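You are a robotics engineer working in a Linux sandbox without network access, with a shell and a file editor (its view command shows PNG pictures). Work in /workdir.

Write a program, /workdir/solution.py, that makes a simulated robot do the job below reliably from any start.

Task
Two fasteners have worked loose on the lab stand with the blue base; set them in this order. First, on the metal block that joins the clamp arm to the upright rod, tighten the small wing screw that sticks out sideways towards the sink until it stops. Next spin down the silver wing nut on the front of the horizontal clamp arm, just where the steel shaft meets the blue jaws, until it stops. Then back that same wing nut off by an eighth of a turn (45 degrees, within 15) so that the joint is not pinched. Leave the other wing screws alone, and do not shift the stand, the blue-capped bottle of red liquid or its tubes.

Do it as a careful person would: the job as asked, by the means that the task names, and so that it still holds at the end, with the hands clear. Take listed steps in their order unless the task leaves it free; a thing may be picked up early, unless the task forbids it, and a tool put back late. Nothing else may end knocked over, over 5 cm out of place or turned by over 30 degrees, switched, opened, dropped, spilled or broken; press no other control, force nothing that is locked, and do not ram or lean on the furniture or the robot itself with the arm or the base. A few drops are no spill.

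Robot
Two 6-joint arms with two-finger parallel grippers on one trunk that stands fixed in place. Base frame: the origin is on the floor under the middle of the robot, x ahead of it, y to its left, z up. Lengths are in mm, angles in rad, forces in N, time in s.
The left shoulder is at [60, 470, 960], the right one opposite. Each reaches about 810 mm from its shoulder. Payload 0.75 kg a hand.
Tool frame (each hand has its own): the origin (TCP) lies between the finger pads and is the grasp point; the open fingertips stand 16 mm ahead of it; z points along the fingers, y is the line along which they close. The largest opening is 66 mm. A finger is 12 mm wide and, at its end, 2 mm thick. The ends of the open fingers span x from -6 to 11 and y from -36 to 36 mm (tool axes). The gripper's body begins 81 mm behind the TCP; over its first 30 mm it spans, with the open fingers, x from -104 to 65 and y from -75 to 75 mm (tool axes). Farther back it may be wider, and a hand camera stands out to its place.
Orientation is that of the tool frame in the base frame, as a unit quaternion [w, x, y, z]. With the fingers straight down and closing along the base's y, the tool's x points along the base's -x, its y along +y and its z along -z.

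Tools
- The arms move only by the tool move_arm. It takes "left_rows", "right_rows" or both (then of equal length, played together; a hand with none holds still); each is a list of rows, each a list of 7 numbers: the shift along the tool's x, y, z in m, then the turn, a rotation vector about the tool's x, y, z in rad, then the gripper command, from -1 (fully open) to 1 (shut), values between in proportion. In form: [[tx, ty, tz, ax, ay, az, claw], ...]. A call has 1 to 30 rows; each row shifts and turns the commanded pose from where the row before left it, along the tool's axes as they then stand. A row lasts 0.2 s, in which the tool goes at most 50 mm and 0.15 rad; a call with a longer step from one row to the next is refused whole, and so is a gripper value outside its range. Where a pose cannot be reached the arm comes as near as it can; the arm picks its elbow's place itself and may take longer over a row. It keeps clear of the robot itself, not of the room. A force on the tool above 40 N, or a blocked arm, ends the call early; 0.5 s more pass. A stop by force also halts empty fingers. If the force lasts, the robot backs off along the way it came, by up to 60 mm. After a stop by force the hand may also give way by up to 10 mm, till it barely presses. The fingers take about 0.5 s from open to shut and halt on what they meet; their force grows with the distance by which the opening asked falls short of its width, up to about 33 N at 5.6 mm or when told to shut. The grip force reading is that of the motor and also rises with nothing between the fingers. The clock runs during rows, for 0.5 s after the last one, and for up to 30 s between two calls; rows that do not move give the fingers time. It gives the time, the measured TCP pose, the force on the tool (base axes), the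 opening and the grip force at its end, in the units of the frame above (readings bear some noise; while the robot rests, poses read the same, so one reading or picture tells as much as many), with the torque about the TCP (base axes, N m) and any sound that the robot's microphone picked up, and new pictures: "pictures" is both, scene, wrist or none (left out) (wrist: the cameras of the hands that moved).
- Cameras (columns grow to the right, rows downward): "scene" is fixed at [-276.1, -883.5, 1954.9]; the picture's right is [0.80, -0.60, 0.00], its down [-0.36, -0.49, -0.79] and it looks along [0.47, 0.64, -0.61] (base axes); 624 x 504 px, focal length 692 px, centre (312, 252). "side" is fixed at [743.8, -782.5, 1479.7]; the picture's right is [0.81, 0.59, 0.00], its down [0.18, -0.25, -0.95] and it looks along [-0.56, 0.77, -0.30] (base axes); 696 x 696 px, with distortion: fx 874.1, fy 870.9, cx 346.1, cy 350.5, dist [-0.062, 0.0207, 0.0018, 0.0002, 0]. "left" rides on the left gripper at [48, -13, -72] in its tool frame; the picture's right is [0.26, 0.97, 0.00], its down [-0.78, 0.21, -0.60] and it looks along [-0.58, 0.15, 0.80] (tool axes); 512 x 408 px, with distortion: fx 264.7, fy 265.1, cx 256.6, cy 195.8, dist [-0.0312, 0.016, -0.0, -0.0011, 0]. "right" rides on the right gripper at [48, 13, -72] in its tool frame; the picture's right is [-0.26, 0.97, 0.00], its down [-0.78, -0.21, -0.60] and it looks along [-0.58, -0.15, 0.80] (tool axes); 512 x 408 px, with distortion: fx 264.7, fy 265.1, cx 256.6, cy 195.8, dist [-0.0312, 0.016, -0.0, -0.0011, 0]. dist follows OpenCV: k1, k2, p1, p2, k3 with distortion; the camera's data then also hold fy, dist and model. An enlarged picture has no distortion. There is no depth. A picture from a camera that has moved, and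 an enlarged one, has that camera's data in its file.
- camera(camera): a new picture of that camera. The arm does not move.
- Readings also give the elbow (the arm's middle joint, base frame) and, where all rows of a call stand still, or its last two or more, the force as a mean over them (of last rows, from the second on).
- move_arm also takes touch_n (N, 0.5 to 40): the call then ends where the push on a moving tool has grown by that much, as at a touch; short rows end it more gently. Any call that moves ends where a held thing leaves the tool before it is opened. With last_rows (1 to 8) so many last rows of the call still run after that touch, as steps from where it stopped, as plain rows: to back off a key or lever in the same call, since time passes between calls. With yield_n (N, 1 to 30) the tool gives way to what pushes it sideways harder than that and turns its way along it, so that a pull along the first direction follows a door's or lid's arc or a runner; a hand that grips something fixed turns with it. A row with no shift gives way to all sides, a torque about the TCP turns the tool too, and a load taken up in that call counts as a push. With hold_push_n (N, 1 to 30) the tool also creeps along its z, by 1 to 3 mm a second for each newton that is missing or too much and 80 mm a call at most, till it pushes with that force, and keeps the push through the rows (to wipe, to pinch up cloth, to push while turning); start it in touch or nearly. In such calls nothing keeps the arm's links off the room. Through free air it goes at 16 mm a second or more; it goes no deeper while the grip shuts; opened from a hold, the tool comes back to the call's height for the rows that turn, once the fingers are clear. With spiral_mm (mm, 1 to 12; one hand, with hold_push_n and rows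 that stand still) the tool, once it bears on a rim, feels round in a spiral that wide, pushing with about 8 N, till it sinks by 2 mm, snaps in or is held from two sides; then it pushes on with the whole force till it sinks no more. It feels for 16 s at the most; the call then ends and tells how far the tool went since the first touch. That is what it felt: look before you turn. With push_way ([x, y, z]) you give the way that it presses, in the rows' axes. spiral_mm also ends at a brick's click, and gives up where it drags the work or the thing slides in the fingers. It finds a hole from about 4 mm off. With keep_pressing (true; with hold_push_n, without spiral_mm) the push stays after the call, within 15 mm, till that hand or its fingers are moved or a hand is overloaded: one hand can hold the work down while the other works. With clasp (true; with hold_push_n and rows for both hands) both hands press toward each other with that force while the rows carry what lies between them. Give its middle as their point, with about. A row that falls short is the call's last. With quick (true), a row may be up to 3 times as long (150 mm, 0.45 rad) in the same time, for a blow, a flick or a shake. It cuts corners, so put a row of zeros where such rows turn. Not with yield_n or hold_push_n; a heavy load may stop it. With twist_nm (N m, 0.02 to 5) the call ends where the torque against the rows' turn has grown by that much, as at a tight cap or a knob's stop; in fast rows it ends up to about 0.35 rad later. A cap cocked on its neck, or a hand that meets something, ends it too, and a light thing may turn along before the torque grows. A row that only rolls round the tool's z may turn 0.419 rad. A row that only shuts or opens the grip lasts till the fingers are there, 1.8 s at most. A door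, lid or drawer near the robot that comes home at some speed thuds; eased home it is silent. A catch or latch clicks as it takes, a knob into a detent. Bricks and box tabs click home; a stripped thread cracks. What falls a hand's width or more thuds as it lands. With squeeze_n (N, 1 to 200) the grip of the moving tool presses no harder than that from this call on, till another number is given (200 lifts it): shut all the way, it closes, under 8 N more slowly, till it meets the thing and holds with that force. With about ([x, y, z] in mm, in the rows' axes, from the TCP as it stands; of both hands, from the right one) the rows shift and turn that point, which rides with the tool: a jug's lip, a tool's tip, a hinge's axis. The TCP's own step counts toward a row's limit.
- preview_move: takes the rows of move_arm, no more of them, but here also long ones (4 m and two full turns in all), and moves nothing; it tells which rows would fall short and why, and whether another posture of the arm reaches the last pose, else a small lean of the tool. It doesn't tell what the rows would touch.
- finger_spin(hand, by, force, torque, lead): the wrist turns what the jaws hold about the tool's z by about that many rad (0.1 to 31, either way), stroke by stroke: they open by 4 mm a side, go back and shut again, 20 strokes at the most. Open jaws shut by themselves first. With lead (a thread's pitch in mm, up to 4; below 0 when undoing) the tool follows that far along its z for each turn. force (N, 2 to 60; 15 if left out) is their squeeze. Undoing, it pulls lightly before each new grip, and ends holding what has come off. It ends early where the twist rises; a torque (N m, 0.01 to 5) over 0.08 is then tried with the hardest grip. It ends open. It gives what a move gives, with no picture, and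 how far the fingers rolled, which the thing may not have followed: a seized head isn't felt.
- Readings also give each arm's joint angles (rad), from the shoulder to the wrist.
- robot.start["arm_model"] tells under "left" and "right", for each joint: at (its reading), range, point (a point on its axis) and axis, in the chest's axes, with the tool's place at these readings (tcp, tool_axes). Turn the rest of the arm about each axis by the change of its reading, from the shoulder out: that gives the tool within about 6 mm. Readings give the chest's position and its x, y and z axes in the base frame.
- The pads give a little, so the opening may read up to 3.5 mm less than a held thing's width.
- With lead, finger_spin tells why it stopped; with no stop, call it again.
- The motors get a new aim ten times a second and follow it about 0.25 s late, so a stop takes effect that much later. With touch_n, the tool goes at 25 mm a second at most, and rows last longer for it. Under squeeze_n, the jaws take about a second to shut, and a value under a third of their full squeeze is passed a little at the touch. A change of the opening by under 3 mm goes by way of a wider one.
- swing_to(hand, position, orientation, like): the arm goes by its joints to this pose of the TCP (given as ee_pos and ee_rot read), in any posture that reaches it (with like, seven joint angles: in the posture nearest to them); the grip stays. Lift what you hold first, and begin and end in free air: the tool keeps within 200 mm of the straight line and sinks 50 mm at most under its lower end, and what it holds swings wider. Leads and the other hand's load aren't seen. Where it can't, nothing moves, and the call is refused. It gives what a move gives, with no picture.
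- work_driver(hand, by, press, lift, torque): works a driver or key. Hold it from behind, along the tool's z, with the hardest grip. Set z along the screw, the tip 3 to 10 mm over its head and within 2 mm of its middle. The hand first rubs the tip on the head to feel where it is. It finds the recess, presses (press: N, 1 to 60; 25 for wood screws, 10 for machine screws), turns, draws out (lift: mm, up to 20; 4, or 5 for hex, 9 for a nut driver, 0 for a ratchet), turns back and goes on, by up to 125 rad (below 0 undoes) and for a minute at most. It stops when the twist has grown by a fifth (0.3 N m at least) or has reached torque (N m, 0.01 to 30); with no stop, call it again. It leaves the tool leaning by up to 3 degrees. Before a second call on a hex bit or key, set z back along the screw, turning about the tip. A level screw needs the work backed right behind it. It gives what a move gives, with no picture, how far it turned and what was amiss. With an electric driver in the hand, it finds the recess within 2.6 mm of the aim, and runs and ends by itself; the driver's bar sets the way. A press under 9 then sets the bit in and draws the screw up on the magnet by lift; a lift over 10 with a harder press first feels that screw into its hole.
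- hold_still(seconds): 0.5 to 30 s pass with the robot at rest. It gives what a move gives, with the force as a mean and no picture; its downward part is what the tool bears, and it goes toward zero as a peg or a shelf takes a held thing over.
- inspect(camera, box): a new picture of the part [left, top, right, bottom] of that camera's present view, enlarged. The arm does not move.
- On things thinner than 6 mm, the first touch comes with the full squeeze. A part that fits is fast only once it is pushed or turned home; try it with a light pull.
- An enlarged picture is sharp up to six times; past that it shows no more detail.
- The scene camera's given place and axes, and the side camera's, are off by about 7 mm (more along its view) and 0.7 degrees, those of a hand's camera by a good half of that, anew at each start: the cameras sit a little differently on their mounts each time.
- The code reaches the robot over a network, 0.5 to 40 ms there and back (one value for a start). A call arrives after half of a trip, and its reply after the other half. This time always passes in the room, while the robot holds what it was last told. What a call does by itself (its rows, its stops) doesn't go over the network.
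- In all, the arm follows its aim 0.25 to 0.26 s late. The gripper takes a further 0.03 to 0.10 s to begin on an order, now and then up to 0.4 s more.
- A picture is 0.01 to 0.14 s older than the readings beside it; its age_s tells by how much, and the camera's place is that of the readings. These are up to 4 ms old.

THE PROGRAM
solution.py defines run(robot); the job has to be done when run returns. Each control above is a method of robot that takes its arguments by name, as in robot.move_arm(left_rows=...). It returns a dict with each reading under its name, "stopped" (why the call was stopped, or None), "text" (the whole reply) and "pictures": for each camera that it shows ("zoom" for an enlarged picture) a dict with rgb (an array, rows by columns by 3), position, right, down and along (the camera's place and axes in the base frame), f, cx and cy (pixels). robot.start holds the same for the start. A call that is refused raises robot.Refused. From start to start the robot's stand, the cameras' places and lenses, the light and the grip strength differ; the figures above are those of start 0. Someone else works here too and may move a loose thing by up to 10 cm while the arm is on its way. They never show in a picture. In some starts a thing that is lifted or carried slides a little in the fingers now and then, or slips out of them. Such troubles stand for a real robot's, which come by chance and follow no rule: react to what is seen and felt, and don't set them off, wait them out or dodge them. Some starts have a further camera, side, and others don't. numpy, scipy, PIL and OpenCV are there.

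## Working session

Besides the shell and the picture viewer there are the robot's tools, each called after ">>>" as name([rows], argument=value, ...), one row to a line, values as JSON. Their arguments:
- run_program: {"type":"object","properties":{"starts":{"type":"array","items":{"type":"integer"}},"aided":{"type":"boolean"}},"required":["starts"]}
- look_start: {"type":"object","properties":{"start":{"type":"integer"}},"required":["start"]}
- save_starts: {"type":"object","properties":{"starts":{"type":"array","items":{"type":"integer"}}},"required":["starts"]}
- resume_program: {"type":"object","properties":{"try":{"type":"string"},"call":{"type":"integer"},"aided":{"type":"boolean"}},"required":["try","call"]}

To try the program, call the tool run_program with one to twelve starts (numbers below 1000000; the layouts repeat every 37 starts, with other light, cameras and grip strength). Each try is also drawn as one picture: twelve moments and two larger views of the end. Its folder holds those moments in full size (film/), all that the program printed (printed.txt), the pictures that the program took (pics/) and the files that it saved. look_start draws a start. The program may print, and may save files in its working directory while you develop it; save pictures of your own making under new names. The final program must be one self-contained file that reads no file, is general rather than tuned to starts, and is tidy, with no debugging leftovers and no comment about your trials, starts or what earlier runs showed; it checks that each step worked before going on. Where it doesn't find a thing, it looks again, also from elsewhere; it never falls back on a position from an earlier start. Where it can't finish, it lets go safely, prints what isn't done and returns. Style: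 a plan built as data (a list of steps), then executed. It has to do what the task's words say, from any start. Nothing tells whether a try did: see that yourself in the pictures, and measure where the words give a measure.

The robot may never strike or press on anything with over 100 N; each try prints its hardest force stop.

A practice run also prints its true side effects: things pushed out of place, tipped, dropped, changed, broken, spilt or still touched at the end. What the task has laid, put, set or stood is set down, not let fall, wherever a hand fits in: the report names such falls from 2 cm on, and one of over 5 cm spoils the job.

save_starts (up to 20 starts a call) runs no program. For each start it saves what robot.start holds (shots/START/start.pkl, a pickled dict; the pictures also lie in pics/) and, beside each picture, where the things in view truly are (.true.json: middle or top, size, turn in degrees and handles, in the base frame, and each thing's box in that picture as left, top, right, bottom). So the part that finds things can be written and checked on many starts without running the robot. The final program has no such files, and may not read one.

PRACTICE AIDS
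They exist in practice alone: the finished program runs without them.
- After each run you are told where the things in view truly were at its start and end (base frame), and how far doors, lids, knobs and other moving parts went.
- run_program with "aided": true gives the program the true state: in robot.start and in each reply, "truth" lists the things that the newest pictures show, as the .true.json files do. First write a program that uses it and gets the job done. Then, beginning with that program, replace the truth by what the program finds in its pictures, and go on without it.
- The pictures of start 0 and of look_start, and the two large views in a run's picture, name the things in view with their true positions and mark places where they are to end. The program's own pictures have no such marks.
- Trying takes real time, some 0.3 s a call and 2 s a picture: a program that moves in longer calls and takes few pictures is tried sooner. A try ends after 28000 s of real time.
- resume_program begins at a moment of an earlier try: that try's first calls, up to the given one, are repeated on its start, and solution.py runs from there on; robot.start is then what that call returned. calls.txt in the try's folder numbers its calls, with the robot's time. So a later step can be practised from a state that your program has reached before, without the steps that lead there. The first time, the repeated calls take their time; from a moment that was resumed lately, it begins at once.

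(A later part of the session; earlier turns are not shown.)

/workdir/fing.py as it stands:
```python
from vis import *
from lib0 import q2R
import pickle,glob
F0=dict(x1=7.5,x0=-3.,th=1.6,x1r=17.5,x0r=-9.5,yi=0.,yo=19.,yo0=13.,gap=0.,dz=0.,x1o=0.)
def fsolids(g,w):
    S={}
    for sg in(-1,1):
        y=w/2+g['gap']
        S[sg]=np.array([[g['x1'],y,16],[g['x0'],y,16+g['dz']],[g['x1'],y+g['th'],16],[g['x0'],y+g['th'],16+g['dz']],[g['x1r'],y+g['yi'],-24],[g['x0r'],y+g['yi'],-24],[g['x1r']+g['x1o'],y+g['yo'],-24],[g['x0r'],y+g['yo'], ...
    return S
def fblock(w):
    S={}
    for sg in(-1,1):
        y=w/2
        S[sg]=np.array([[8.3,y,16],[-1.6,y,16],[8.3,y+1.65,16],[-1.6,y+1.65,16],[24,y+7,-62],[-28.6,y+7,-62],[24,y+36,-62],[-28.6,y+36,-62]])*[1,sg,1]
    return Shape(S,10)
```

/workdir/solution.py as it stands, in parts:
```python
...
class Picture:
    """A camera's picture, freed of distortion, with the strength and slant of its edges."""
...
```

```bash
cd /workdir && cat src/3_arm.py src/4_hand.py
```

```text
# ---------------------------------------------------------------- the arm

WIDEST = 66.0
ALL_JOINTS = [0, 1, 3, 4, 5, 6]
FINE_JOINTS = [0, 4, 5, 6]
# A joint sags by this much for each mm of lever that the hand's weight has on it.
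SAG = 2.1e-5
# For each joint: how far friction keeps it behind its aim, and what miss is let pass.
LAG = np.array([2.5, 12, 0, 8, 5, 5, 1]) / 1000
CLOSE = np.array([0.8, 5, 1, 4, 1.8, 1.8, 12]) / 1000


class Arm:
    """One arm: keeps track of its commanded pose, and makes up for the friction of its joints."""

    def __init__(self, robot, side, tip):
        self.robot, self.side, self.reply = robot, side, robot.start
        self.links = robot.start["arm_model"][side]
        self.chest = pose(np.transpose(robot.start["chest axes"]), robot.start["chest position"])
        self.home = self.joints()
        self.aim = self.tool()
        self.opening = WIDEST
        self.leads = np.array([LAG, -LAG])
        self.tip = np.array(tip, float)  # the point of the tool that does the work

    def read(self, name):
        return np.array(self.reply[f"{self.side}_{name}"], float)

    def width(self):
        return float(self.read("gripper_width"))

    def forward(self, joints):
        """The tool's pose at these joint angles, and its shift and turn for each joint's turn."""
        links, place, axes, points = self.links, self.chest, [], []
        for axis, point, angle in zip(links["axis"], links["point"], joints - links["at"]):
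            axes.append(place[:3, :3] @ unit(axis))
            points.append(apply(place, point))
            place = place @ turn(unit(axis) * angle, point)
        place = place @ aimed(links["tcp"], links["tool_axes"][2], links["tool_axes"][0])
        return place, np.hstack([np.cross(axes, place[:3, 3] - points), axes]).T

    def joints(self):
        """The joint angles, sharpened by the finer reading of the tool's position."""
        joints = self.read("joint angles")
        place, rates = self.forward(joints)
        return joints + np.linalg.pinv(rates[:3]) @ (self.read("ee_pos") - place[:3, 3])

    def tool(self):
        return self.forward(self.joints())[0]

    def sag(self, joints):
        return -SAG * self.forward(joints)[1][2]

    def solve(self, goal, free=ALL_JOINTS):
        """Joint angles that put the working tip and the roll where the goal has them, moving only
        the free joints; the lean follows as far as those allow."""
        joints = self.joints()
        for _ in range(12):
            place, rates = self.forward(joints)
            tips = place[:3, :3] @ self.tip
            weight = np.diag([1, 1, 100]) @ place[:3, :3].T
            miss = np.r_[apply(goal, self.tip) - place[:3, 3] - tips,
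                         weight @ turn_of(goal @ inv(place))]
            rates = np.vstack([rates[:3] + np.cross(rates[3:].T, tips).T, weight @ rates[3:]])
            step = np.linalg.lstsq(rates[:, free], miss, rcond=None)[0]
            joints[free] += step / max(1.0, abs(step).max() / 0.5)
        low, high = np.transpose(self.links["range"])
        if norm(miss[:3]) > 1 or (joints < low - 0.01).any() or (joints > high + 0.01).any():
            raise Failure(f"the {self.side} arm cannot reach there")
        return joints

    def play(self, poses, **options):
        """Command the poses, one a row."""
        for first in range(0, len(poses), 30):
            rows, aim = [], self.aim
            for goal in poses[first:first + 30]:
                step, aim = inv(aim) @ goal, goal
                rows.append(np.r_[step[:3, 3] / 1000, turn_of(step), 1 - 2 * self.opening / WIDEST])
            self.reply = self.robot.move_arm(**{f"{self.side}_rows": np.array(rows).tolist()}, **options)
            self.aim = aim
            if self.reply["stopped"]:
                self.aim = self.tool()
                raise Failure(f"the {self.side} arm was stopped: {self.reply['stopped']}")

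    def line(self, goal, stride=20.0, twist=0.12):
        """The poses on the straight way from the present aim to the goal."""
        way, spin = goal[:3, 3] - self.aim[:3, 3], turn_of(inv(self.aim) @ goal)
        count = int(max(norm(way) / stride, norm(spin) / twist)) + 1
        return [shift(way * k / count) @ self.aim @ turn(spin * k / count) for k in range(1, count + 1)]

    def move(self, goal):
        """Go straight to the goal, to within about a centimetre."""
        wanted = self.solve(goal)
        aim = self.forward(wanted - self.sag(wanted))[0]
        self.play(self.line(aim) + [aim])

    def nudge(self, wanted, free):
        """Lead the free joints towards the wanted angles by their friction, then take the lead
        away. Gives which joints were led up, and which down."""
        way = (wanted - self.joints()) * np.isin(range(7), free)
        led = np.array([way > CLOSE, way < -CLOSE])
        if led.any():
            kept, target = self.solve(self.aim), wanted - self.sag(wanted)
            lead, rest = (self.forward(np.where(led.any(0), target + extra, kept))[0]
                          for extra in ((self.leads * led).sum(0), self.leads.mean(0)))
            self.play(self.line(lead, 4.0, 0.05) + [lead, lead, rest])
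        return led

    def settle(self, goal, free):
        """Go a short way through free air exactly, and learn the friction from what is missed."""
        wanted = self.solve(goal, free)
        for _ in range(3):
            led = self.nudge(wanted, free)
            self.leads = np.clip(self.leads + 0.5 * led * (wanted - self.joints()), -3 * LAG, 3 * LAG)

    def ease(self, goal):
        """Aim the working tip at a goal near by just once, whatever it meets on the way."""
        self.nudge(self.solve(goal, FINE_JOINTS), FINE_JOINTS)

    def roll(self, angle):
        goal = self.aim @ turn(angle * Z)
        self.play(self.line(goal, twist=0.06) + [goal])

    def swing(self, goal, posture):
        x, y, z, w = Rotation.from_matrix(goal[:3, :3]).as_quat().tolist()
        self.reply = self.robot.swing_to(hand=self.side, position=goal[:3, 3].tolist(),
                                         orientation=[w, x, y, z], like=[float(a) for a in posture])
        self.aim = goal
        if self.reply["stopped"]:
            self.aim = self.tool()
            raise Failure(f"the {self.side} arm was stopped: {self.reply['stopped']}")

    def set_fingers(self, opening, rows=3, **options):
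        self.opening = opening
        self.play([self.aim] * rows, **options)


# ---------------------------------------------------------------- a hand that steers by its camera

GOOD_FIT = 0.33


@dataclass
class Fastener:
    """A wing screw or nut, and how a hand comes at it.

    The seat is its frame on the stand: z runs into the thread and x points up. Angles and rolls
    are about that z, so they grow clockwise as the hand sees them, which is the way to tighten.
    """
    name: str
    seat: np.ndarray
    wings: Shape
    side: str
    opening: float
    tip: tuple
    posture: tuple
    viewpoints: list


class Hand(Arm):
    """An arm that keeps the stand and one fastener in sight."""

    def __init__(self, robot, fastener):
        super().__init__(robot, fastener.side, fastener.tip)
        self.part = fastener
        self.clamp = clamp_model()
        self.whole = self.clamp + base_model()
        self.viewpoints = cycle(fastener.viewpoints)
        self.viewpoint = None  # where the hand came from, for as long as it is near the stand
        self.mount = None      # the tool's pose in the camera's frame
        self.stand = None      # the stand's pose, in terms of this arm's readings
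        self.angle = 0.0       # the angle of the wings
        self.tight = None      # the angle at which they stopped

    def photo(self):
        return Picture(self.robot.camera(camera=self.side)["pictures"][self.side])

    def close_up(self, wide, point):
        size = 0.4 * wide.size
        corner = np.clip(wide.project(point) - size / 2, 0, wide.size - size)
        box = np.r_[corner, corner + size].astype(int).tolist()
        return Picture(self.robot.inspect(camera=self.side, box=box)["pictures"]["zoom"])

    def cover(self):
        """The fingers, as they stand in the camera's way."""
        return finger_model(self.width(), 78).placed(self.mount)

    def calibrate(self):
        """Find how the camera sits on the hand from where it sees the fingertips."""
        self.set_fingers(WIDEST)
        wide = self.photo()
        views = [(wide, finger_model(self.width(), 40), None)]
        guesses = search(views[0], inv(wide.place) @ self.tool(), FINGERTIP * Z, 14, 26)
        mount, _ = best_fit(views, guesses, 0.003)
        for opening in (44.0, 12.0):
            self.set_fingers(opening)
            picture = self.close_up(wide, apply(mount, 10 * Z))
            views.append((picture, finger_model(self.width(), 40), None))
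        self.set_fingers(WIDEST)
        mount, quality = refine(views, mount, 0.005)
        if quality < 0.5:
            raise Failure(f"the {self.side} camera does not make out the fingertips")
        self.mount = mount

    def survey(self):
        """Find the stand without knowing where it is."""
        camera = self.tool() @ inv(self.mount)
        place, quality = spot_stand((self.photo(), self.whole, self.cover()), camera)
        if quality < GOOD_FIT:
            raise Failure("the stand with the blue base was not found")
        self.stand = camera @ place

    def track(self, pictures, shape, span):
        """Find the stand again, within span of where it is expected; gives its pose in the camera."""
        camera, cover = self.tool() @ inv(self.mount), self.cover()
        views, place = [(picture, shape, cover) for picture in pictures], inv(camera) @ self.stand
        guesses = search(views[-1], place, self.part.seat[:3, 3], span, span) if span else []
        place, quality = best_fit(views, [place] + guesses, 0.02)
        if quality < GOOD_FIT:
            raise Failure("the stand went out of sight")
        self.stand = camera @ place
        return place

    def look(self, span=4.0, sweep=12 * DEG):
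        """From near by, find the stand again, and the wings within sweep of their last angle."""
        part, wide = self.part, self.photo()
        expected = self.mount @ inv(self.tool()) @ self.stand @ part.seat
        close = self.close_up(wide, expected[:3, 3])
        place, cover = self.track([wide, close], self.clamp, span), self.cover()
        angle, _ = wing_angle(close, part.wings, place @ part.seat, self.clamp.placed(place), cover,
                              self.angle + steps_to(sweep, 3.9 * DEG))
        shape = self.clamp + part.wings.placed(part.seat @ turn(angle * Z))
        place = self.track([wide, close], shape, 0)
        angle, quality = wing_angle(close, part.wings, place @ part.seat, self.clamp.placed(place),
                                    cover, [angle])
        if quality < 0.25:
            raise Failure(f"the wings of the {part.name} were not made out")
        self.angle = angle

    def at(self, point, roll):
        """The tool's pose with its working tip at a point of the seat's frame."""
        return self.stand @ self.part.seat @ shift(point) @ turn(roll * Z) @ shift(-self.tip)

    def placing(self):
        """Where the working tip is in the seat's frame, and the tool's roll."""
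        tool = inv(self.stand @ self.part.seat) @ self.tool()
        return apply(tool, self.tip), np.pi / 2 + np.arctan2(-tool[0, 0], tool[1, 0])

    def hover(self, point, roll):
        """Go roughly to a point in free air, taking a long roll in two parts."""
        here, rolled = self.placing()
        if abs(roll - rolled) > 150 * DEG:
            self.move(self.at((here + point) / 2, (rolled + roll) / 2))
        self.move(self.at(point, roll))

    def steer(self, point, roll, within, free=FINE_JOINTS):
        """Bring the working tip to a point, looking after each move until it is there."""
        for _ in range(5):
            self.settle(self.at(point, roll), free)
            self.look(max(4.0, within))
            if abs(self.placing()[0] - point).max() < within:
                return
        raise Failure(f"the fingers could not be placed at the {self.part.name}")

    def approach(self):
        """Unless the hand is there already, find the stand from a new viewpoint and go up to it."""
        if self.viewpoint is not None:
            return
        viewpoint = next(self.viewpoints)
        try:
            if self.mount is None:
                self.calibrate()
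        finally:
            self.swing(viewpoint, self.part.posture)
        self.survey()
        self.viewpoint = viewpoint
        self.hover((20, 0, -120), 0)
        self.track([self.photo()], self.whole, 25)
        self.hover((0, 0, -45), 0)
        self.look(15, 90 * DEG)

    def enter(self, point, roll, within, middle=(0, 0)):
        """Put the working tip in at a point, with the arm set for work around the middle."""
        self.opening = self.part.opening
        self.hover((*middle, -30), roll)
        self.look(10)
        self.steer((*middle, -10), roll, 7.0, ALL_JOINTS)
        self.steer((*point[:2], -2.5), roll, 1.5)
        self.steer(point, roll, within)

    def back_out(self):
        """Open the fingers and draw them straight back, clear of the fastener."""
        point, roll = self.placing()
        if point[2] > -8:
            self.set_fingers(self.part.opening)
            self.ease(self.at((*point[:2], -12), roll))
        if point[2] > -25:
            self.hover((*point[:2], -30), roll)

    def let_go(self):
        """Leave the stand by the way that the hand came."""
        if self.viewpoint is not None:
            self.back_out()
            self.hover((0, 0, -60), 0)
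            self.opening = WIDEST
            self.hover((60, 0, -140), 0)
            self.move(self.viewpoint)
            self.viewpoint = None

    def go_home(self):
        self.let_go()
        self.swing(self.forward(self.home)[0], self.home)
        if abs(self.joints() - self.home).max() > 0.2:
            raise Failure(f"the {self.side} arm did not get back")
```

```bash
cd /workdir && cat src/5_task.py dbg.py data.py
```

```text
# ---------------------------------------------------------------- the wing screw

STROKES = 12
SQUEEZE = 15.0
PINCH_DEPTH = 5.3
LAST_ROLL = 225 * DEG


def twist_stroke(hand):
    """Pinch the screw's paddle and roll clockwise; tells whether the screw has stopped.

    The light pinch limits the torque: a paddle that turns no further prises the fingers apart.
    """
    roll = half_turns(hand.angle, 0.0)
    hand.enter((0, 0, PINCH_DEPTH), roll, 1.0)
    hand.set_fingers(0.0, 6, squeeze_n=SQUEEZE)
    pinched, first, rolled = hand.width(), hand.angle, 0.0
    if not 1.0 < pinched < 5.0:
        raise Failure("the fingers missed the screw's paddle")
    while roll + rolled < LAST_ROLL and hand.width() < pinched + 2.5:
        hand.roll(6 * DEG)
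        rolled += 6 * DEG
    prised = hand.width() >= pinched + 2.5
    hand.angle = first + rolled - 10 * DEG
    hand.look(sweep=25 * DEG)
    behind = first + rolled - hand.angle
    hand.back_out()
    return prised and behind > 7 * DEG


# ---------------------------------------------------------------- the wing nut

PUSH_DEPTH = {1: 3.1, -1: 5.3}
FIRST_WING, LAST_WING = -145 * DEG, 40 * DEG
PRESSES = (2.2, 3.6, 5.0)


def beside(wing, way, gap):
    """The point and roll at which the fingertip stands a gap behind a wing that is to go that way.

    The wing's angle counts in that way, from the top for clockwise (1) and else from the bottom.
    The roll keeps the idle finger clear of the clamp arm.
    """
    roll = np.clip(wing, -45 * DEG, -10 * DEG)
    slant = roll - wing
    along, across = np.outer((np.cos(slant), np.sin(slant)), np.linspace(-5, 5, 21))
    out = 10.0 - along[-1] * np.tanh(3 * np.sin(slant - 25 * DEG))
    edge = np.interp(out + along, *zip(*NUT_RIM), right=-np.inf)
    x, y, _ = apply(turn(wing * Z), (out, -(edge + across).max() - 1.2 - gap, 0))
    return np.array([way * x, y, PUSH_DEPTH[way]]), way * roll


def push_stroke(hand, goal=np.inf):
    """Push a wing of the nut round towards the goal angle; tells whether the nut has stopped.

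    The wings lie too flat on the steel sleeve to be pinched, so one fingertip works them on the
    open side. It is aimed only a few mm into the wing, which is too little to shift the stand.
    """
    way = 1 if goal > hand.angle else -1
    wing = half_turns(way * hand.angle, FIRST_WING)
    zero, stalls = way * hand.angle - wing, 0
    hand.enter(*beside(wing, way, 2.0), 1.5, beside(wing / 2, way, 0.0)[0][:2])
    wing = reached = way * hand.angle - zero
    while stalls < len(PRESSES) and wing < LAST_WING and way * (goal - hand.angle) > 3 * DEG:
        ahead = min(14 * DEG, 0.8 * way * (goal - hand.angle))
        hand.ease(hand.at(*beside(wing + ahead, way, -PRESSES[stalls])))
        hand.angle += way * ahead
        hand.look(sweep=25 * DEG)
        wing = way * hand.angle - zero
        reached, stalls = (wing, 0) if wing > reached + 4 * DEG else (reached, stalls + 1)
    off = hand.placing()[0] - beside(wing, way, 0.0)[0]
    hand.ease(hand.at(*beside(wing, way, 2.5)))
    hand.back_out()
    if stalls == len(PRESSES) and (norm(off[:2]) > 3.0 or off[2] < -1.5):
        raise Failure("the fingertip did not bear on the nut's wing")
    return stalls == len(PRESSES)


# ---------------------------------------------------------------- the job

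ATTEMPTS = 4


def tighten(hand, stroke):
    """Turn the fastener, stroke by stroke, until it stops and stays there when it is let go."""
    hand.approach()
    for _ in range(STROKES):
        stopped = stroke(hand)
        held_at = hand.angle
        hand.look(10, 25 * DEG)
        if stopped and hand.angle > held_at - 5 * DEG:
            hand.tight = held_at
            return
    raise Failure(f"the {hand.part.name} keeps turning")


def back_off(hand, by):
    """Turn the nut back from its stop, and measure the turn with the finger clear of it."""
    hand.approach()
    goal = hand.tight - by
    for _ in range(4):
        push_stroke(hand, goal)
        hand.look(10, 25 * DEG)
        if abs(hand.angle - goal) < 8 * DEG:
            print(f"The {hand.part.name} is {(hand.tight - hand.angle) / DEG:.0f} degrees off its stop.")
            return
    raise Failure(f"the {hand.part.name} is {(hand.tight - hand.angle) / DEG:.0f} degrees off its stop")


@dataclass
class Step:
    text: str
    hand: Hand
    action: Callable
    arguments: tuple = ()


def make_plan(robot):
    right = Hand(robot, Fastener(
        name="wing screw", seat=aimed((0, -40, 0), Y), wings=screw_model(),
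        side="right", opening=20.0, tip=(0, 0, FINGERTIP),
        posture=(0.2, -0.6, 0, 2.2, -1.55, -0.9, -1.6),
        viewpoints=[aimed((300, -260, 1220), (0.5, 1, 0)), aimed((340, -290, 1250), (0.35, 1, 0)),
                    aimed((290, -210, 1240), (0.7, 1, 0))]))
    left = Hand(robot, Fastener(
        name="wing nut", seat=aimed((-26.05, 86.6, 0.25), X), wings=nut_model(),
        side="left", opening=50.0, tip=(3.35, -25.75, FINGERTIP),
        posture=(1.6, 0, 0, 1.8, -1.6, 1.55, -1.3),
        viewpoints=[aimed((220, 110, 1200), X), aimed((210, 170, 1230), (1, -0.2, 0)),
                    aimed((230, 50, 1230), (1, 0.1, 0))]))
    return [Step("find the wing screw on the boss head", right, Hand.approach),
            Step("tighten the wing screw until it stops", right, tighten, (twist_stroke,)),
            Step("take the right hand clear", right, Hand.go_home),
            Step("find the wing nut on the clamp arm", left, Hand.approach),
            Step("spin the wing nut down until it stops", left, tighten, (push_stroke,)),
            Step("back the wing nut off by an eighth of a turn", left, back_off, (45 * DEG,)),
            Step("take the left hand clear", left, Hand.go_home)]


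def carry_out(step, troubles):
    """Do a step, letting go and starting it afresh after a trouble; tells whether it is done."""
    for _ in range(ATTEMPTS):
        try:
            step.action(step.hand, *step.arguments)
            return True
        except troubles as trouble:
            print(f"Could not {step.text}: {trouble}.")
        try:
            step.hand.let_go()
        except troubles as trouble:
            print(f"Could not take the {step.hand.side} hand clear: {trouble}.")
            break
    return False


def run(robot):
    plan = make_plan(robot)
    for number, step in enumerate(plan):
        if not carry_out(step, (Failure, robot.Refused)):
            print("Not done: " + "; ".join(rest.text for rest in plan[number:]) + ".")
            return
        print(f"Done: {step.text}.")

import pickle,zlib
np.set_printoptions(precision=1,suppress=True,linewidth=200)
_log=open('log.txt','w');_D=[];_S={}
def _p(*a): print(*a,file=_log,flush=True)
def _overlay(pics,shape,cover,place):
    ims=[]
    for pic in pics:
        im=pic.rgb[:,:,::-1].copy();P,_,_=shape.placed(place).outline(pic,cover,4)
        for p in pic.project(P): im[int(round(p[1])),int(round(p[0]))]=(0,255,0)
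        ims.append(cv2.resize(im,(512,408),interpolation=0))
    return np.hstack(ims)
def _wrap(name):
    o=globals()[name]
    def f(*a,**k):
        r=o(*a,**k);_S[name]=(a,r);return r
    globals()[name]=f
for _k in('best_fit','wing_angle','spot_stand','refine'): _wrap(_k)
def _photo(self):
    r=self.robot.camera(camera=self.side);_S['truth']=r.get('truth');return Picture(r['pictures'][self.side])
Hand.photo=_photo
def _force(h):
    T,J=h.forward(h.joints());J=J.copy();J[:3]/=1000
    tau=J.T@np.r_[h.read('ft_force'),h.read('moment')]
    Jt=J[:3]+np.cross(J[3:].T,T[:3,:3]@h.tip/1000).T
    return (h.stand@h.part.seat)[:3,:3].T@np.linalg.solve(Jt[:,[0,4,5]].T,tau[[0,4,5]])
def _look(h,*a,_o=Hand.look,**k):
    _S['wing_angle']=(0,(h.angle,0))
    try: _o(h,*a,**k)
    finally:
        (views,_,_),(place,q)=_S['best_fit'];ang,fit=_S['wing_angle'][1];p,r=h.placing();part=h.part
        tool=inv(h.stand@part.seat)@h.tool();n=len(_D)+1
        tr=[t['now'] for t in (_S.get('truth') or []) if t['name']==('boss head wing screw' if h.side=='right' else 'clamp shaft wing nut')]
        tr=((180 if h.side=='right' else 205)-tr[0]) if tr else None
        _p(f'{n:02d} t={h.reply["time"]:.0f} q={q:.2f} goal',_S.get('goal'),'tip',p,f'roll {r/DEG:.0f} lean',tool[:2,2]/DEG,f'wing {ang/DEG:.1f} ({fit:.2f})','' if tr is None else f'err {half_turns(ang-tr*DEG)/DEG:.1f}','w',h.width(),'F',_force(h),'seat',(h.stand@part.seat)[:3,3])
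        cv2.imwrite(f'look{n:02d}.jpg',_overlay([v[0] for v in views],h.clamp+part.wings.placed(part.seat@turn(ang*Z)),views[0][2],place),[1,92])
        _D.append(dict(side=h.side,place=place,mount=h.mount,w=h.width(),ang=ang,true=tr,q=q,fit=fit,tip=p,roll=r,guess=_S['best_fit'][0][1][0]));pickle.dump(_D,open('looks.pkl','wb'))
Hand.look=_look
def _at(h,point,roll,_o=Hand.at):
    _S['goal']=np.array(point,float);return _o(h,point,roll)
Hand.at=_at
def _survey(h,_o=Hand.survey):
    try: _o(h)
    finally: _p('survey %.2f'%_S['spot_stand'][1][1],None if h.stand is None else h.stand[:3,3])
Hand.survey=_survey
def _cal(h,_o=Hand.calibrate):
    try: _o(h)
    finally: _p('cal %.2f'%_S['refine'][1][1],inv(_S['refine'][1][0])[:3,3])
Hand.calibrate=_cal
def _track(h,pics,*a,_o=Hand.track):
    try: return _o(h,pics,*a)
    finally:
        if len(pics)==1: _p('mid %.2f'%_S['best_fit'][1][1],h.placing()[0])
Hand.track=_track
def _roll(h,a,_o=Arm.roll):
    _o(h,a);print(f'[{h.width()} {h.read("moment")@h.tool()[:3,2]:.2f}]',end=' ',file=_log)
Arm.roll=_roll
_J=[]
def _play(h,poses,_o=Arm.play,**k):
    import sys
    def sol(p):
        try: return h.solve(p)
        except Failure: return np.full(7,np.nan)
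    q0,a0=h.joints(),sol(h.aim);f=sys._getframe(1)
    try: _o(h,poses,**k)
    finally:
        _J.append(dict(side=h.side,n=len(_D),by=f.f_code.co_name,by2=f.f_back.f_code.co_name,wanted=f.f_locals.get('wanted'),q0=q0,a0=a0,lead=sol(poses[-2]),a1=sol(poses[-1]),q1=h.joints(),sag=h.sag(h.joints()),w=h.width()))
        pickle.dump(_J,open('joints.pkl','wb'))
Arm.play=_play
import glob,json,os,pickle,cv2,numpy as np
def cam(f):
    d=json.load(open(f[:-4]+'.json'));d['rgb']=cv2.imread(f)[:,:,::-1].copy();return d
def looks(pattern):
    out=[]
    for r in sorted(glob.glob('runs/'+pattern)):
        if not os.path.exists(r+'/looks.pkl'): continue
        D=pickle.load(open(r+'/looks.pkl','rb'));fs={int(os.path.basename(f).split('_')[0]):f for f in glob.glob(r+'/pics/*.png')}
        pairs=[(fs[n],fs[n+1]) for n in sorted(fs) if n and 'zoom' not in fs[n] and 'zoom' in fs.get(n+1,'')]
        if len(pairs)!=len(D): print('mismatch',r,len(pairs),len(D))
        for k,(d,p) in enumerate(zip(D,pairs)): out.append(dict(d,files=p,name=r[5:]+':%d'%(k+1),k=k+1))
    return out
```

```bash
cd /workdir && cat ba4.py
```

```text
from geo import *
import geo,data,sys
from fing import fblock
from ba import *
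g=pickle.load(open('ba3.pkl','rb'))[0]
W=[(2.5,3.9),(10.15,4.25),(12.5,3.2),(13.5,.9)];W=W+[(x,-y) for x,y in W[::-1]]
new=dict(vb_a=1.0,vb_b=3.6,hd_z0=17.5,hd_z1=21.5,hd_r=4.6,hd_a=0.,hs_r=2.4,st_y=0.,st_z=0.)
for s in 'ab':
    new.update({f'w{s}x{k}':x for k,(x,y) in enumerate(W)});new.update({f'w{s}y{k}':y for k,(x,y) in enumerate(W)})
    new.update({f'w{s}z':5.8,f'w{s}sl':.374,f'w{s}tw':.27,f'w{s}t':1.3})
g.update(new);g['nx']=-26.05
def solids2(g,arg,sym=True):
    S=geo.solids(g,arg[0]-90,0);globals().update(g);del S['base']
    S['vb']=lathe([0,0,0],[0,0,1],[(vb_z0,vb_r-vb_b),(vb_z0+vb_b*.366,vb_r-vb_b*.366),(vb_z0+vb_b,vb_r),(vb_z1-vb_b,vb_r),(vb_z1-vb_b*.366,vb_r-vb_b*.366),(vb_z1,vb_r-vb_b)])
    S['hs']=lathe([hb_x,hx_y,0],[0,0,1],[(10,hs_r),(19,hs_r)])
    a=np.radians(hd_a+60*np.arange(6));S['hd']=np.array([(hb_x+hd_r*np.cos(t),hx_y+hd_r*np.sin(t),z) for t in a for z in(hd_z0,hd_z1)])
    seat=pose(np.array([[0,0,1.],[0,-1,0],[1,0,0]]).T@turn([0,0,np.radians(arg[1])]),[nx,ny,nz])
    for sg,s in((1,'a'),(-1,'a' if SYM else 'b')):
        sl,tw=g[f'w{s}sl'],g[f'w{s}tw']
        P=np.array([(g[f'w{s}x{k}']+t*sl,g[f'w{s}y{k}']-t*tw,g[f'w{s}z']+t-sl*g[f'w{s}x{k}']+tw*g[f'w{s}y{k}']) for k in range(8) for t in(0,g[f'w{s}t'])])
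        S['wing%d'%sg]=apply(seat,P*[sg,sg,1])
    S['stud']=lathe([nx,ny,nz],[1,0,0],[(0,st_r),(7.8,st_r)],24)
    return S
SYM=int(sys.argv[3])
if sys.argv[1]!='-': g,Ts=pickle.load(open(sys.argv[1],'rb'))
else: Ts={}
g.update(eval(sys.argv[5]) if len(sys.argv)>5 else {})
L=[l for l in data.looks('01[2-4]_*') if l['true'] is not None and l['q']>.38 and l['fit']>0]
rng=np.random.default_rng(0);R=[l for l in L if l['side']=='right'];Lf=[l for l in L if l['side']=='left']
L=[R[i] for i in rng.permutation(len(R))[:30]]+[Lf[i] for i in rng.permutation(len(Lf))[:70]]
groups=[]
for l in L:
    arg=(round(l['true']),105) if l['side']=='right' else (180,round(l['true']))
    blk=[(fblock(l['w']),l['mount'])]
    groups.append(dict(name=l['name'],T=Ts.get(l['name'],l['place']),T0=l['place'],prior=[10,10,10,.03,.03,.03],obs=[(Picture(data.cam(f)),arg,blk) for f in l['files']]))
keys=[k for k in G0 if k not in('bt_y2','vb_r2','vb_ch','st_h','pa_a','rod_r') and k[:2] not in('b_','n_')]+[k for k in new if k not in('vb_a','st_y','st_z') and not(SYM and k[:2]=='wb')]
psd=lambda k: .02 if k in('adx','adz') or k[-2:] in('sl','tw') else 5 if k=='hd_a' else .06 if k[0]=='w' else .5
def sel(sh,i,wt,G): return ~((sh.part[i]==sh.names.index('bt'))&(sh.P[i][:,1]>112))
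for sig in eval(sys.argv[4]):
    g=ba_step(g,keys,groups,solids2,sig,psd,sel);print(sig,np.mean([G['q'] for G in groups[:30]]),np.mean([G['q'] for G in groups[30:]]),flush=True)
print({k:round(float(g[k]),3 if abs(g[k])<.5 else 2) for k in keys})
pickle.dump((g,{G['name']:G['T'] for G in groups}),open(sys.argv[2],'wb'))
ims=[]
for G in [G for G in groups[:30] if G['name'].endswith(':1')][:1]+groups[30:35]:
    pic,arg,blk=G['obs'][1];im=draw(Shape(solids2(g,arg)),pic,G['T'],blockers=blk);h,w=im.shape[:2]
    im=im[h//2-130:h//2+130,w//2-130:w//2+130] if arg[0]==180 else im[0:260,100:360]
    ims.append(cv2.resize(im,(480,480),interpolation=cv2.INTER_CUBIC))
cv2.imwrite('v/m.png',np.vstack([np.hstack(ims[:3]),np.hstack(ims[3:])]))
```

```bash
cd /workdir && cat src/[1-5]*.py > solution.py && cat geo.py | head -80 && (nohup python3 ba4.py ba4.pkl ba5.pkl 1 "(1.5,1.2,1,1,1)" > ba5.txt 2>&1 &)
```

```text
from vis import *
import pickle,glob
G0=dict(rod_r=6,vb_r=13,vb_r2=10.5,vb_z0=-16,vb_z1=16,vb_ch=3,
 hb_x=-20,hb_z=0,hb_y0=-14,hb_y1=14,hb_r=10,hb_r2=8,hb_ch=2.5,
 ax=-20,az=0,adx=.055,adz=.02,sh_y0=-30,sh_r=4,c1_y0=40,c1_y1=50,c1_r=8.3,sl_r=6.4,c2_y0=75,c2_y1=83,c2_y2=86,c2_r=7.3,c2_r2=5,bt_y0=94,bt_y1=96,bt_y2=114,bt_r=6.7,bt_r0=4.8,
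 ni_r=5.5,ni_y=-14,sc_r=2.4,hub_r=4.3,hub_y0=-25.5,hub_y1=-32,
 pa_t=1.4,pa_y0=-26,pa_w0=5,pa_y1=-36,pa_w1=13.5,pa_y2=-39,pa_w2=13.7,pa_y3=-41.5,pa_w3=11.5,pa_a=40,
 nx=-21.5,ny=86.4,nz=1,n_a=10,n_w=4.7,n_l=13.3,n_sl=.36,n_t=1.6,n_c=3,st_r=2.6,st_h=5,
 b_x=71.5,b_y0=-20,b_y1=250,b_z=-154,b_c=8,
 hx_y=0,hx_r=5.5,hx_z=13.5,n_dy=0,n_dz=0,n_tw=0,n_w0=4.4,pa_y4=-39,pa_w4=12)
def solids(g,sa=None,na=None):
    globals().update(g);S={}
    Z=[0,0,1];Y=[0,1,0];A=[adx,1,adz];o=[ax,0,az]
    S['rod']=lathe([0,0,0],Z,[(-148,rod_r),(326,rod_r)])
    S['vb']=lathe([0,0,0],Z,[(vb_z0,vb_r2),(vb_z0+vb_ch,vb_r),(vb_z1-vb_ch,vb_r),(vb_z1,vb_r2)])
    S['hb']=lathe([hb_x,0,hb_z],Y,[(hb_y0,hb_r2),(hb_y0+hb_ch,hb_r),(hb_y1-hb_ch,hb_r),(hb_y1,hb_r2)])
    S['hx']=lathe([hb_x,hx_y,0],Z,[(0,hx_r),(hx_z,hx_r)])
    S['shaft']=lathe(o,A,[(sh_y0,sh_r),(45,sh_r)])
    S['neck']=lathe(o,A,[(80,sh_r),(100,sh_r)])
    S['c1']=lathe(o,A,[(c1_y0,c1_r),(c1_y1,c1_r)])
    S['sl']=lathe(o,A,[(45,sl_r),(80,sl_r)])
    S['c2']=lathe(o,A,[(c2_y0,c2_r),(c2_y1,c2_r),(c2_y2,c2_r2)])
    S['bt']=lathe(o,A,[(bt_y0,bt_r0),(bt_y1,bt_r),(bt_y2,bt_r)])
    S['ni']=lathe([0,0,0],Y,[(ni_y,ni_r),(-5,ni_r)])
    S['sc']=lathe([0,0,0],Y,[(-28,sc_r),(-10,sc_r)])
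    S['hub']=lathe([0,0,0],Y,[(hub_y1,hub_r),(hub_y0,hub_r)])
    P=np.array([[sx*w,y,t] for sx in(-1,1) for t in(-pa_t,pa_t) for w,y in[(pa_w0,pa_y0),(pa_w1,pa_y1),(pa_w2,pa_y2),(pa_w4,pa_y4),(pa_w3,pa_y3)]])
    S['pa']=P@turn([0,np.radians(pa_a if sa is None else sa),0]).T
    Rt=turn([0,n_dz,n_dy]);Rn=Rt@turn([np.radians(n_a if na is None else na),0,0])
    for sg in(-1,1):
        P=np.array([[-(l*n_sl)+t+n_tw*sg*sz*w,sg*l,sz*w] for sz in(-1,1) for t in(0,n_t) for l,w in[(0,n_w0),(n_l-n_c,n_w),(n_l-.29*n_c,n_w-.29*n_c),(n_l,n_w-n_c)]])
        S['wing%d'%sg]=P@Rn.T+[nx,ny,nz]
    S['stud']=lathe([nx,ny,nz],Rt@[-1,0,0],[(-2,st_r),(st_h,st_r)],16)
    S['base']=np.array([[sx*(b_x-cx),y+sy*cy,z] for sx in(-1,1) for y,sy in[(b_y0,1),(b_y1,-1)] for cx,cy in[(0,b_c),(b_c,0)] for z in(b_z-12,b_z)])
    return S
def stand(S):
    R=turn([0,0,np.radians(1.15)]);return pose(R,np.array(S)+[-.3,35,0])
def views():
    V=[]
    for f in sorted(glob.glob('runs/005_*/pics.pkl')):
        for p in pickle.load(open(f,'rb')):
            if p['tag'][0]=='f' or p['tag']=='sidefinger' or p['tag']=='nearz23': continue
            V.append(dict(name=f.split('/')[1][9:]+p['hand'][0]+p['tag'],cam=p['cam'],S=p['S'],hand=p['hand'],tag=p['tag']))
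    for k,e in enumerate(pickle.load(open('runs/004_start2/log.pkl','rb'))):
        if e[0]=='zoom': V.append(dict(name='2%s%d'%(e[1][0],k),cam=e[-1]['pictures']['zoom'],S=np.array([449,-11,1075.]),hand=e[1],tag='z4'))
    return V
```

>>> run_program(starts=[8])

```text
start 8: the program ran to its end; ended at 197 s after 176 calls; force stops 0; side effects: none; picture: runs/015_start8/film.png
truly, at the start (base frame, mm): boss head wing screw middle [449.0, -9.0, 1075.0], turned to 50.0 degrees (shut 0.0, open 180.0); clamp shaft wing nut middle [424.0, 110.0, 1076.0], turned to 100.0 degrees (shut 0.0, open 180.0); tube clamp lever middle [424.0, 364.0, 1010.0], turned to -0.0 degrees (shut 0.0, open 70.0); pump direction switch middle [463.0, 355.0, 1039.0], turned to 0.0 degrees (shut -25.0, open 25.0); pump track shoe middle [434.0, 305.0, 995.0], slid to -0.0 (shut 0.0, open 6.0); pump inlet tube middle [415.0, 377.0, 933.0]; flow cell middle [445.0, 253.0, 1086.0], turned -89.0 degrees; tube connector middle [396.0, 371.0, 907.0], turned -53.0 degrees; pump speed knob middle [489.0, 283.0, 1041.0], turned to 124.1 degrees (shut 0.0, open 270.0); pump rotor middle [437.0, 306.0, 962.0], turned to -0.0 degrees (shut 0.0, open 360.0); yellow crocodile clip middle [438.0, 220.0, 1140.0], turned -89.0 degrees; green test lead middle [583.0, 486.0, 1064.0]; sponge middle [450.0, -600.0, 916.0]; peristaltic pump middle [514.0, 330.0, 982.0], turned -73.0 degrees; feed tube middle [369.0, 231.0, 947.0]; return line middle [490.0, 199.0, 1154.0]
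truly, at the end (base frame, mm): boss head wing screw middle [450.0, -9.0, 1075.0], turned to -0.0 degrees (shut 0.0, open 180.0); clamp shaft wing nut middle [424.0, 109.0, 1076.0], turned to 40.3 degrees (shut 0.0, open 180.0); tube clamp lever middle [424.0, 364.0, 1010.0], turned to -0.0 degrees (shut 0.0, open 70.0); pump direction switch middle [463.0, 355.0, 1039.0], turned to -0.0 degrees (shut -25.0, open 25.0); pump inlet tube middle [415.0, 377.0, 933.0]; pump track shoe middle [434.0, 305.0, 995.0], slid to -0.0 (shut 0.0, open 6.0); flow cell middle [446.0, 253.0, 1086.0], turned -89.0 degrees; tube connector middle [396.0, 371.0, 907.0], turned -53.0 degrees; pump rotor middle [437.0, 306.0, 962.0], turned to -0.0 degrees (shut 0.0, open 360.0); pump speed knob middle [489.0, 283.0, 1041.0], turned to 124.2 degrees (shut 0.0, open 270.0); yellow crocodile clip middle [438.0, 220.0, 1140.0], turned -89.0 degrees; green test lead middle [583.0, 486.0, 1064.0]; peristaltic pump middle [514.0, 330.0, 982.0], turned -73.0 degrees; sponge middle [450.0, -600.0, 916.0]; feed tube middle [369.0, 231.0, 947.0]; tube connector middle [402.0, 172.0, 1069.0], turned 161.0 degrees
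truly, parts that move: boss head wing screw turns from 0 (shut) to 180 (open) degrees: 50 at the start, -0 to 51 on the way, -0 at the end; clamp shaft wing nut turns from 0 (shut) to 180 (open) degrees: 100 at the start, -0 to 100 on the way, 40.3 at the end; tube clamp lever turns from 0 (shut) to 70 (open) degrees: -0 at the start, -0 to -0 on the way, -0 at the end; pump direction switch turns from -25 (shut) to 25 (open) degrees: 0 at the start, 0 to 0 on the way, -0 at the end; pump track shoe slides from 0 (shut) to 6 (open) mm: -0 at the start, -0 to -0 on the way, -0 at the end; pump speed knob turns from 0 (shut) to 270 (open) degrees: 124.1 at the start, 124.1 to 124.2 on the way, 124.2 at the end; pump rotor turns from 0 (shut) to 360 (open) degrees: -0 at the start, -0 to -0 on the way, -0 at the end; stand clamp slides from 0 (shut) to 250 (open) mm: -56.5 at the start, -56.5 to -56.5 on the way, -56.5 at the end
Done: find the wing screw on the boss head.
Done: tighten the wing screw until it stops.
Done: take the right hand clear.
Done: find the wing nut on the clamp arm.
Done: spin the wing nut down until it stops.
The wing nut is 45 degrees off its stop.
Done: back the wing nut off by an eighth of a turn.
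Done: take the left hand clear.
```

```bash
cd /workdir && sleep 60; cat ba5.txt; pgrep -f ba4.py; cat ba.py | head -60
```

```text
mismatch runs/012_start5 13 14
1.5 0.5556573775710878 0.5675601867776032
1.2 0.5213398236377548 0.5327378946489922
1 0.48701235220751293 0.5009254623582512
1 0.49062528668181604 0.5045393160870786
1 0.4937568865438211 0.5045770823545398
{'vb_r': 13.0, 'vb_z0': -16.05, 'vb_z1': 15.07, 'hb_x': -19.56, 'hb_z': -1.78, 'hb_y0': -14.61, 'hb_y1': 14.1, 'hb_r': 10.12, 'hb_r2': 7.87, 'hb_ch': 1.98, 'ax': -19.39, 'az': -1.73, 'adx': 0.029, 'adz': 0.01, 'sh_y0': -30.26, 'sh_r': 4.12, 'c1_y0': 40.35, 'c1_y1': 49.48, 'c1_r': 8.47, 'sl_r': 6.28, 'c2_y0': 75.39, 'c2_y1': 84.03, 'c2_y2': 86.49, 'c2_r': 7.38, 'c2_r2': 6.24, 'bt_y0': 93.81, 'bt_y1': 96.43, 'bt_r': 6.46, 'bt_r0': 4.91, 'ni_r': 5.94, 'ni_y': -12.93, 'sc_r': 2.68, 'hub_r': 4.76, 'hub_y0': -25.37, 'hub_y1': -32.91, 'pa_t': 1.37, 'pa_y0': -26.0, 'pa_w0': 5.99, 'pa_y1': -33.76, 'pa_w1': 11.49, 'pa_y2': -36.36, 'pa_w2': 12.6, 'pa_y3': -40.38, 'pa_w3': 10.67, 'nx': -26.72, 'ny': 85.8, 'nz': -1.23, 'st_r': 2.61, 'hx_y': -0.026, 'hx_r': 5.65, 'hx_z': 11.78, 'pa_y4': -36.59, 'pa_w4': 12.89, 'vb_b': 3.94, 'hd_z0': 17.37, 'hd_z1': 21.05, 'hd_r': 4.64, 'hd_a': -25.9, 'hs_r': 2.1, 'wax0': 2.45, 'wax1': 10.27, 'wax2': 12.51, 'wax3': 13.73, 'wax4': 13.36, 'wax5': 12.25, 'wax6': 10.15, 'wax7': 2.35, 'way0': 2.59, 'way1': 3.73, 'way2': 3.6, 'way3': 1.08, 'way4': -0.89, 'way5': -2.76, 'way6': -3.87, 'way7': -4.1, 'waz': 5.9, 'wasl': 0.361, 'watw': 0.315, 'wat': 0.92}
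from vis import *
def ba_step(g,keys,groups,make,sig,psd,select=None,shapes=None):
    """groups: dict(T=cam<-model, T0, prior(6 sd), obs=[(pic,arg,blockers)])"""
    K=len(keys);H=np.diag([1/psd(k)**2 for k in keys]);b=np.zeros(K);back=[];cache={};qs=[]
    for G in groups:
        T=G['T'];As=[];Bs=[];ds=[];Ws=[];q=[]
        for pic,arg,blk in G['obs']:
            if arg not in cache:
                sh=Shape(make(g,arg));dV=np.stack([(np.vstack(list(make({**g,k:g[k]+1e-4},arg).values()))-sh.V)/1e-4 for k in keys],-1);cache[arg]=sh,dV
            sh,dV=cache[arg];i,u,n,wt=sh.seen(pic,T,blockers=blk)
            if select: k=select(sh,i,wt,G);i,u,n,wt=i[k],u[k],n[k],wt[k]
            if len(i)<5: continue
            Q=apply(T,sh.P[i]);d,w,hit=match(pic,u,n,sig);q.append((hit*wt).sum()/wt.sum())
            nf=n*pic.f;Gm=np.column_stack([nf,-(nf*Q[:,:2]).sum(1)/Q[:,2]])/Q[:,2:]
            As.append(np.hstack([Gm,np.cross(Q,Gm)]));dP=dV[sh.a[i]]*(1-sh.t[i,:,None])+dV[sh.b[i]]*sh.t[i,:,None]
            Bs.append(np.einsum('ni,nik->nk',Gm@T[:3,:3],dP));ds.append(d);Ws.append(w*wt/(4*sig**2))
        A,B,d,W=np.vstack(As),np.vstack(Bs),np.concatenate(ds),np.concatenate(Ws);G['q']=np.mean(q)
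        D=T@inv(G['T0']);off=np.r_[D[:3,3],Rot.from_matrix(D[:3,:3]).as_rotvec()];pr=1/np.array(G['prior'])**2
        Haa=inv((A.T*W)@A+np.diag(pr));Hab=(A.T*W)@B;ba=(A.T*W)@d-pr*off
        H+=(B.T*W)@B-Hab.T@Haa@Hab;b+=(B.T*W)@d-Hab.T@Haa@ba;back.append((Haa,Hab,ba))
    x=np.linalg.solve(H,b)
    for G,(Haa,Hab,ba) in zip(groups,back):
        y=Haa@(ba-Hab@x);G['T']=pose(turn(y[3:]),y[:3])@G['T']
    return {**g,**{k:g[k]+v for k,v in zip(keys,x)}}
```

```bash
cd /workdir && ls runs | tail -15; ls shots | wc -l; cat > t.py <<'E'
import pickle,glob,numpy as np,cv2
import solution as S
for s in range(39):
    st=pickle.load(open(f'shots/{s}/start.pkl','rb'));o=[]
    for side in('left','right'):
        p=S.Picture(st['pictures'][side]);g=np.sqrt(p.slopes[20:-20,20:-20,2]);im=st['pictures'][side]['rgb'].astype(np.float32)
        n=np.median(abs(im-cv2.medianBlur(im,3)).mean(2))
        o.append('%s mean %3.0f sat %.2f noise %.1f g50 %.4f g90 %.3f g99 %.3f'%(side[0],im.mean(),(im>250).mean(),n,*np.percentile(g,[50,90,99])))
    print(s,*o)
E
python3 t.py
```

```text
009_start5
010_start5
011_start5
012_start0
012_start5
013_start1
013_start18
013_start2
013_start5
014_start1
014_start3
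014_start4
014_start6
014_start7
015_start8
40
0 l mean 122 sat 0.04 noise 0.3 g50 0.0052 g90 0.065 g99 0.256 r mean 124 sat 0.01 noise 0.7 g50 0.0059 g90 0.061 g99 0.247
1 l mean 122 sat 0.01 noise 0.3 g50 0.0056 g90 0.070 g99 0.225 r mean 106 sat 0.00 noise 1.0 g50 0.0082 g90 0.057 g99 0.225
2 l mean 118 sat 0.04 noise 0.7 g50 0.0082 g90 0.067 g99 0.272 r mean  90 sat 0.00 noise 0.3 g50 0.0054 g90 0.064 g99 0.236
3 l mean 113 sat 0.02 noise 1.0 g50 0.0089 g90 0.064 g99 0.263 r mean 101 sat 0.00 noise 1.0 g50 0.0083 g90 0.064 g99 0.252
4 l mean 100 sat 0.00 noise 0.3 g50 0.0062 g90 0.065 g99 0.235 r mean  89 sat 0.00 noise 0.7 g50 0.0065 g90 0.055 g99 0.222
5 l mean 117 sat 0.01 noise 0.7 g50 0.0064 g90 0.067 g99 0.268 r mean  96 sat 0.00 noise 0.7 g50 0.0061 g90 0.056 g99 0.256
6 l mean 106 sat 0.00 noise 0.3 g50 0.0058 g90 0.066 g99 0.246 r mean 111 sat 0.00 noise 0.3 g50 0.0057 g90 0.066 g99 0.259
7 l mean 109 sat 0.00 noise 0.3 g50 0.0058 g90 0.067 g99 0.238 r mean 118 sat 0.00 noise 0.3 g50 0.0050 g90 0.056 g99 0.197
8 l mean 111 sat 0.00 noise 0.3 g50 0.0056 g90 0.069 g99 0.240 r mean 103 sat 0.00 noise 0.3 g50 0.0052 g90 0.063 g99 0.247
9 l mean 101 sat 0.00 noise 0.7 g50 0.0078 g90 0.068 g99 0.261 r mean  98 sat 0.00 noise 0.3 g50 0.0055 g90 0.057 g99 0.218
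10 l mean 112 sat 0.00 noise 1.0 g50 0.0089 g90 0.072 g99 0.277 r mean 102 sat 0.00 noise 0.3 g50 0.0052 g90 0.061 g99 0.272
11 l mean 115 sat 0.02 noise 0.3 g50 0.0059 g90 0.065 g99 0.253 r mean 101 sat 0.00 noise 0.3 g50 0.0059 g90 0.062 g99 0.233
12 l mean 101 sat 0.00 noise 0.3 g50 0.0054 g90 0.067 g99 0.241 r mean  86 sat 0.00 noise 1.0 g50 0.0080 g90 0.060 g99 0.243
13 l mean 104 sat 0.00 noise 0.3 g50 0.0056 g90 0.068 g99 0.279 r mean  89 sat 0.00 noise 0.7 g50 0.0067 g90 0.062 g99 0.250
14 l mean 116 sat 0.00 noise 1.0 g50 0.0083 g90 0.068 g99 0.282 r mean 115 sat 0.00 noise 0.7 g50 0.0072 g90 0.061 g99 0.236
15 l mean 109 sat 0.00 noise 0.7 g50 0.0068 g90 0.070 g99 0.257 r mean 112 sat 0.00 noise 0.3 g50 0.0051 g90 0.064 g99 0.243
16 l mean 103 sat 0.00 noise 1.0 g50 0.0086 g90 0.065 g99 0.289 r mean 111 sat 0.00 noise 1.0 g50 0.0079 g90 0.056 g99 0.251
17 l mean 111 sat 0.00 noise 1.0 g50 0.0086 g90 0.067 g99 0.279 r mean  82 sat 0.00 noise 0.7 g50 0.0074 g90 0.061 g99 0.239
18 l mean 110 sat 0.00 noise 1.0 g50 0.0091 g90 0.067 g99 0.259 r mean  92 sat 0.00 noise 0.3 g50 0.0052 g90 0.063 g99 0.241
19 l mean 136 sat 0.11 noise 0.7 g50 0.0083 g90 0.067 g99 0.255 r mean 107 sat 0.00 noise 0.7 g50 0.0067 g90 0.053 g99 0.224
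20 l mean 122 sat 0.03 noise 0.7 g50 0.0064 g90 0.069 g99 0.267 r mean  93 sat 0.00 noise 0.7 g50 0.0071 g90 0.061 g99 0.206
21 l mean  93 sat 0.00 noise 0.3 g50 0.0060 g90 0.064 g99 0.257 r mean  97 sat 0.00 noise 0.7 g50 0.0068 g90 0.052 g99 0.214
22 l mean 118 sat 0.03 noise 0.3 g50 0.0062 g90 0.068 g99 0.253 r mean 111 sat 0.00 noise 0.3 g50 0.0061 g90 0.062 g99 0.216
23 l mean 103 sat 0.00 noise 0.3 g50 0.0060 g90 0.065 g99 0.254 r mean 107 sat 0.00 noise 0.7 g50 0.0070 g90 0.062 g99 0.231
24 l mean  82 sat 0.00 noise 0.7 g50 0.0081 g90 0.064 g99 0.245 r mean  97 sat 0.00 noise 0.7 g50 0.0066 g90 0.062 g99 0.254
25 l mean 104 sat 0.00 noise 1.0 g50 0.0093 g90 0.068 g99 0.287 r mean  92 sat 0.00 noise 0.3 g50 0.0058 g90 0.063 g99 0.231
26 l mean 115 sat 0.00 noise 0.7 g50 0.0065 g90 0.068 g99 0.258 r mean 114 sat 0.00 noise 1.0 g50 0.0081 g90 0.060 g99 0.228
27 l mean 122 sat 0.05 noise 0.7 g50 0.0065 g90 0.065 g99 0.245 r mean 111 sat 0.00 noise 0.3 g50 0.0048 g90 0.063 g99 0.237
28 l mean  94 sat 0.00 noise 0.7 g50 0.0077 g90 0.066 g99 0.243 r mean 102 sat 0.00 noise 0.3 g50 0.0050 g90 0.061 g99 0.222
29 l mean 105 sat 0.00 noise 1.0 g50 0.0091 g90 0.068 g99 0.285 r mean 100 sat 0.00 noise 0.3 g50 0.0048 g90 0.063 g99 0.243
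30 l mean 117 sat 0.00 noise 1.0 g50 0.0089 g90 0.066 g99 0.266 r mean 117 sat 0.01 noise 0.3 g50 0.0050 g90 0.062 g99 0.269
31 l mean 125 sat 0.05 noise 1.0 g50 0.0092 g90 0.071 g99 0.298 r mean 115 sat 0.01 noise 1.0 g50 0.0074 g90 0.065 g99 0.268
32 l mean 114 sat 0.00 noise 0.7 g50 0.0078 g90 0.067 g99 0.250 r mean 108 sat 0.00 noise 0.3 g50 0.0048 g90 0.063 g99 0.262
33 l mean 124 sat 0.02 noise 0.7 g50 0.0070 g90 0.072 g99 0.296 r mean  95 sat 0.00 noise 0.7 g50 0.0065 g90 0.059 g99 0.247
34 l mean  98 sat 0.00 noise 1.0 g50 0.0095 g90 0.062 g99 0.235 r mean  96 sat 0.00 noise 1.0 g50 0.0086 g90 0.059 g99 0.197
35 l mean 110 sat 0.00 noise 0.3 g50 0.0052 g90 0.068 g99 0.279 r mean  92 sat 0.00 noise 0.3 g50 0.0052 g90 0.061 g99 0.236
36 l mean 112 sat 0.00 noise 0.3 g50 0.0061 g90 0.064 g99 0.221 r mean 104 sat 0.00 noise 0.3 g50 0.0050 g90 0.062 g99 0.248
37 l mean 111 sat 0.00 noise 0.3 g50 0.0053 g90 0.065 g99 0.257 r mean 100 sat 0.00 noise 0.3 g50 0.0049 g90 0.058 g99 0.223
38 l mean 125 sat 0.05 noise 1.0 g50 0.0081 g90 0.068 g99 0.283 r mean 102 sat 0.00 noise 0.3 g50 0.0050 g90 0.058 g99 0.232
```

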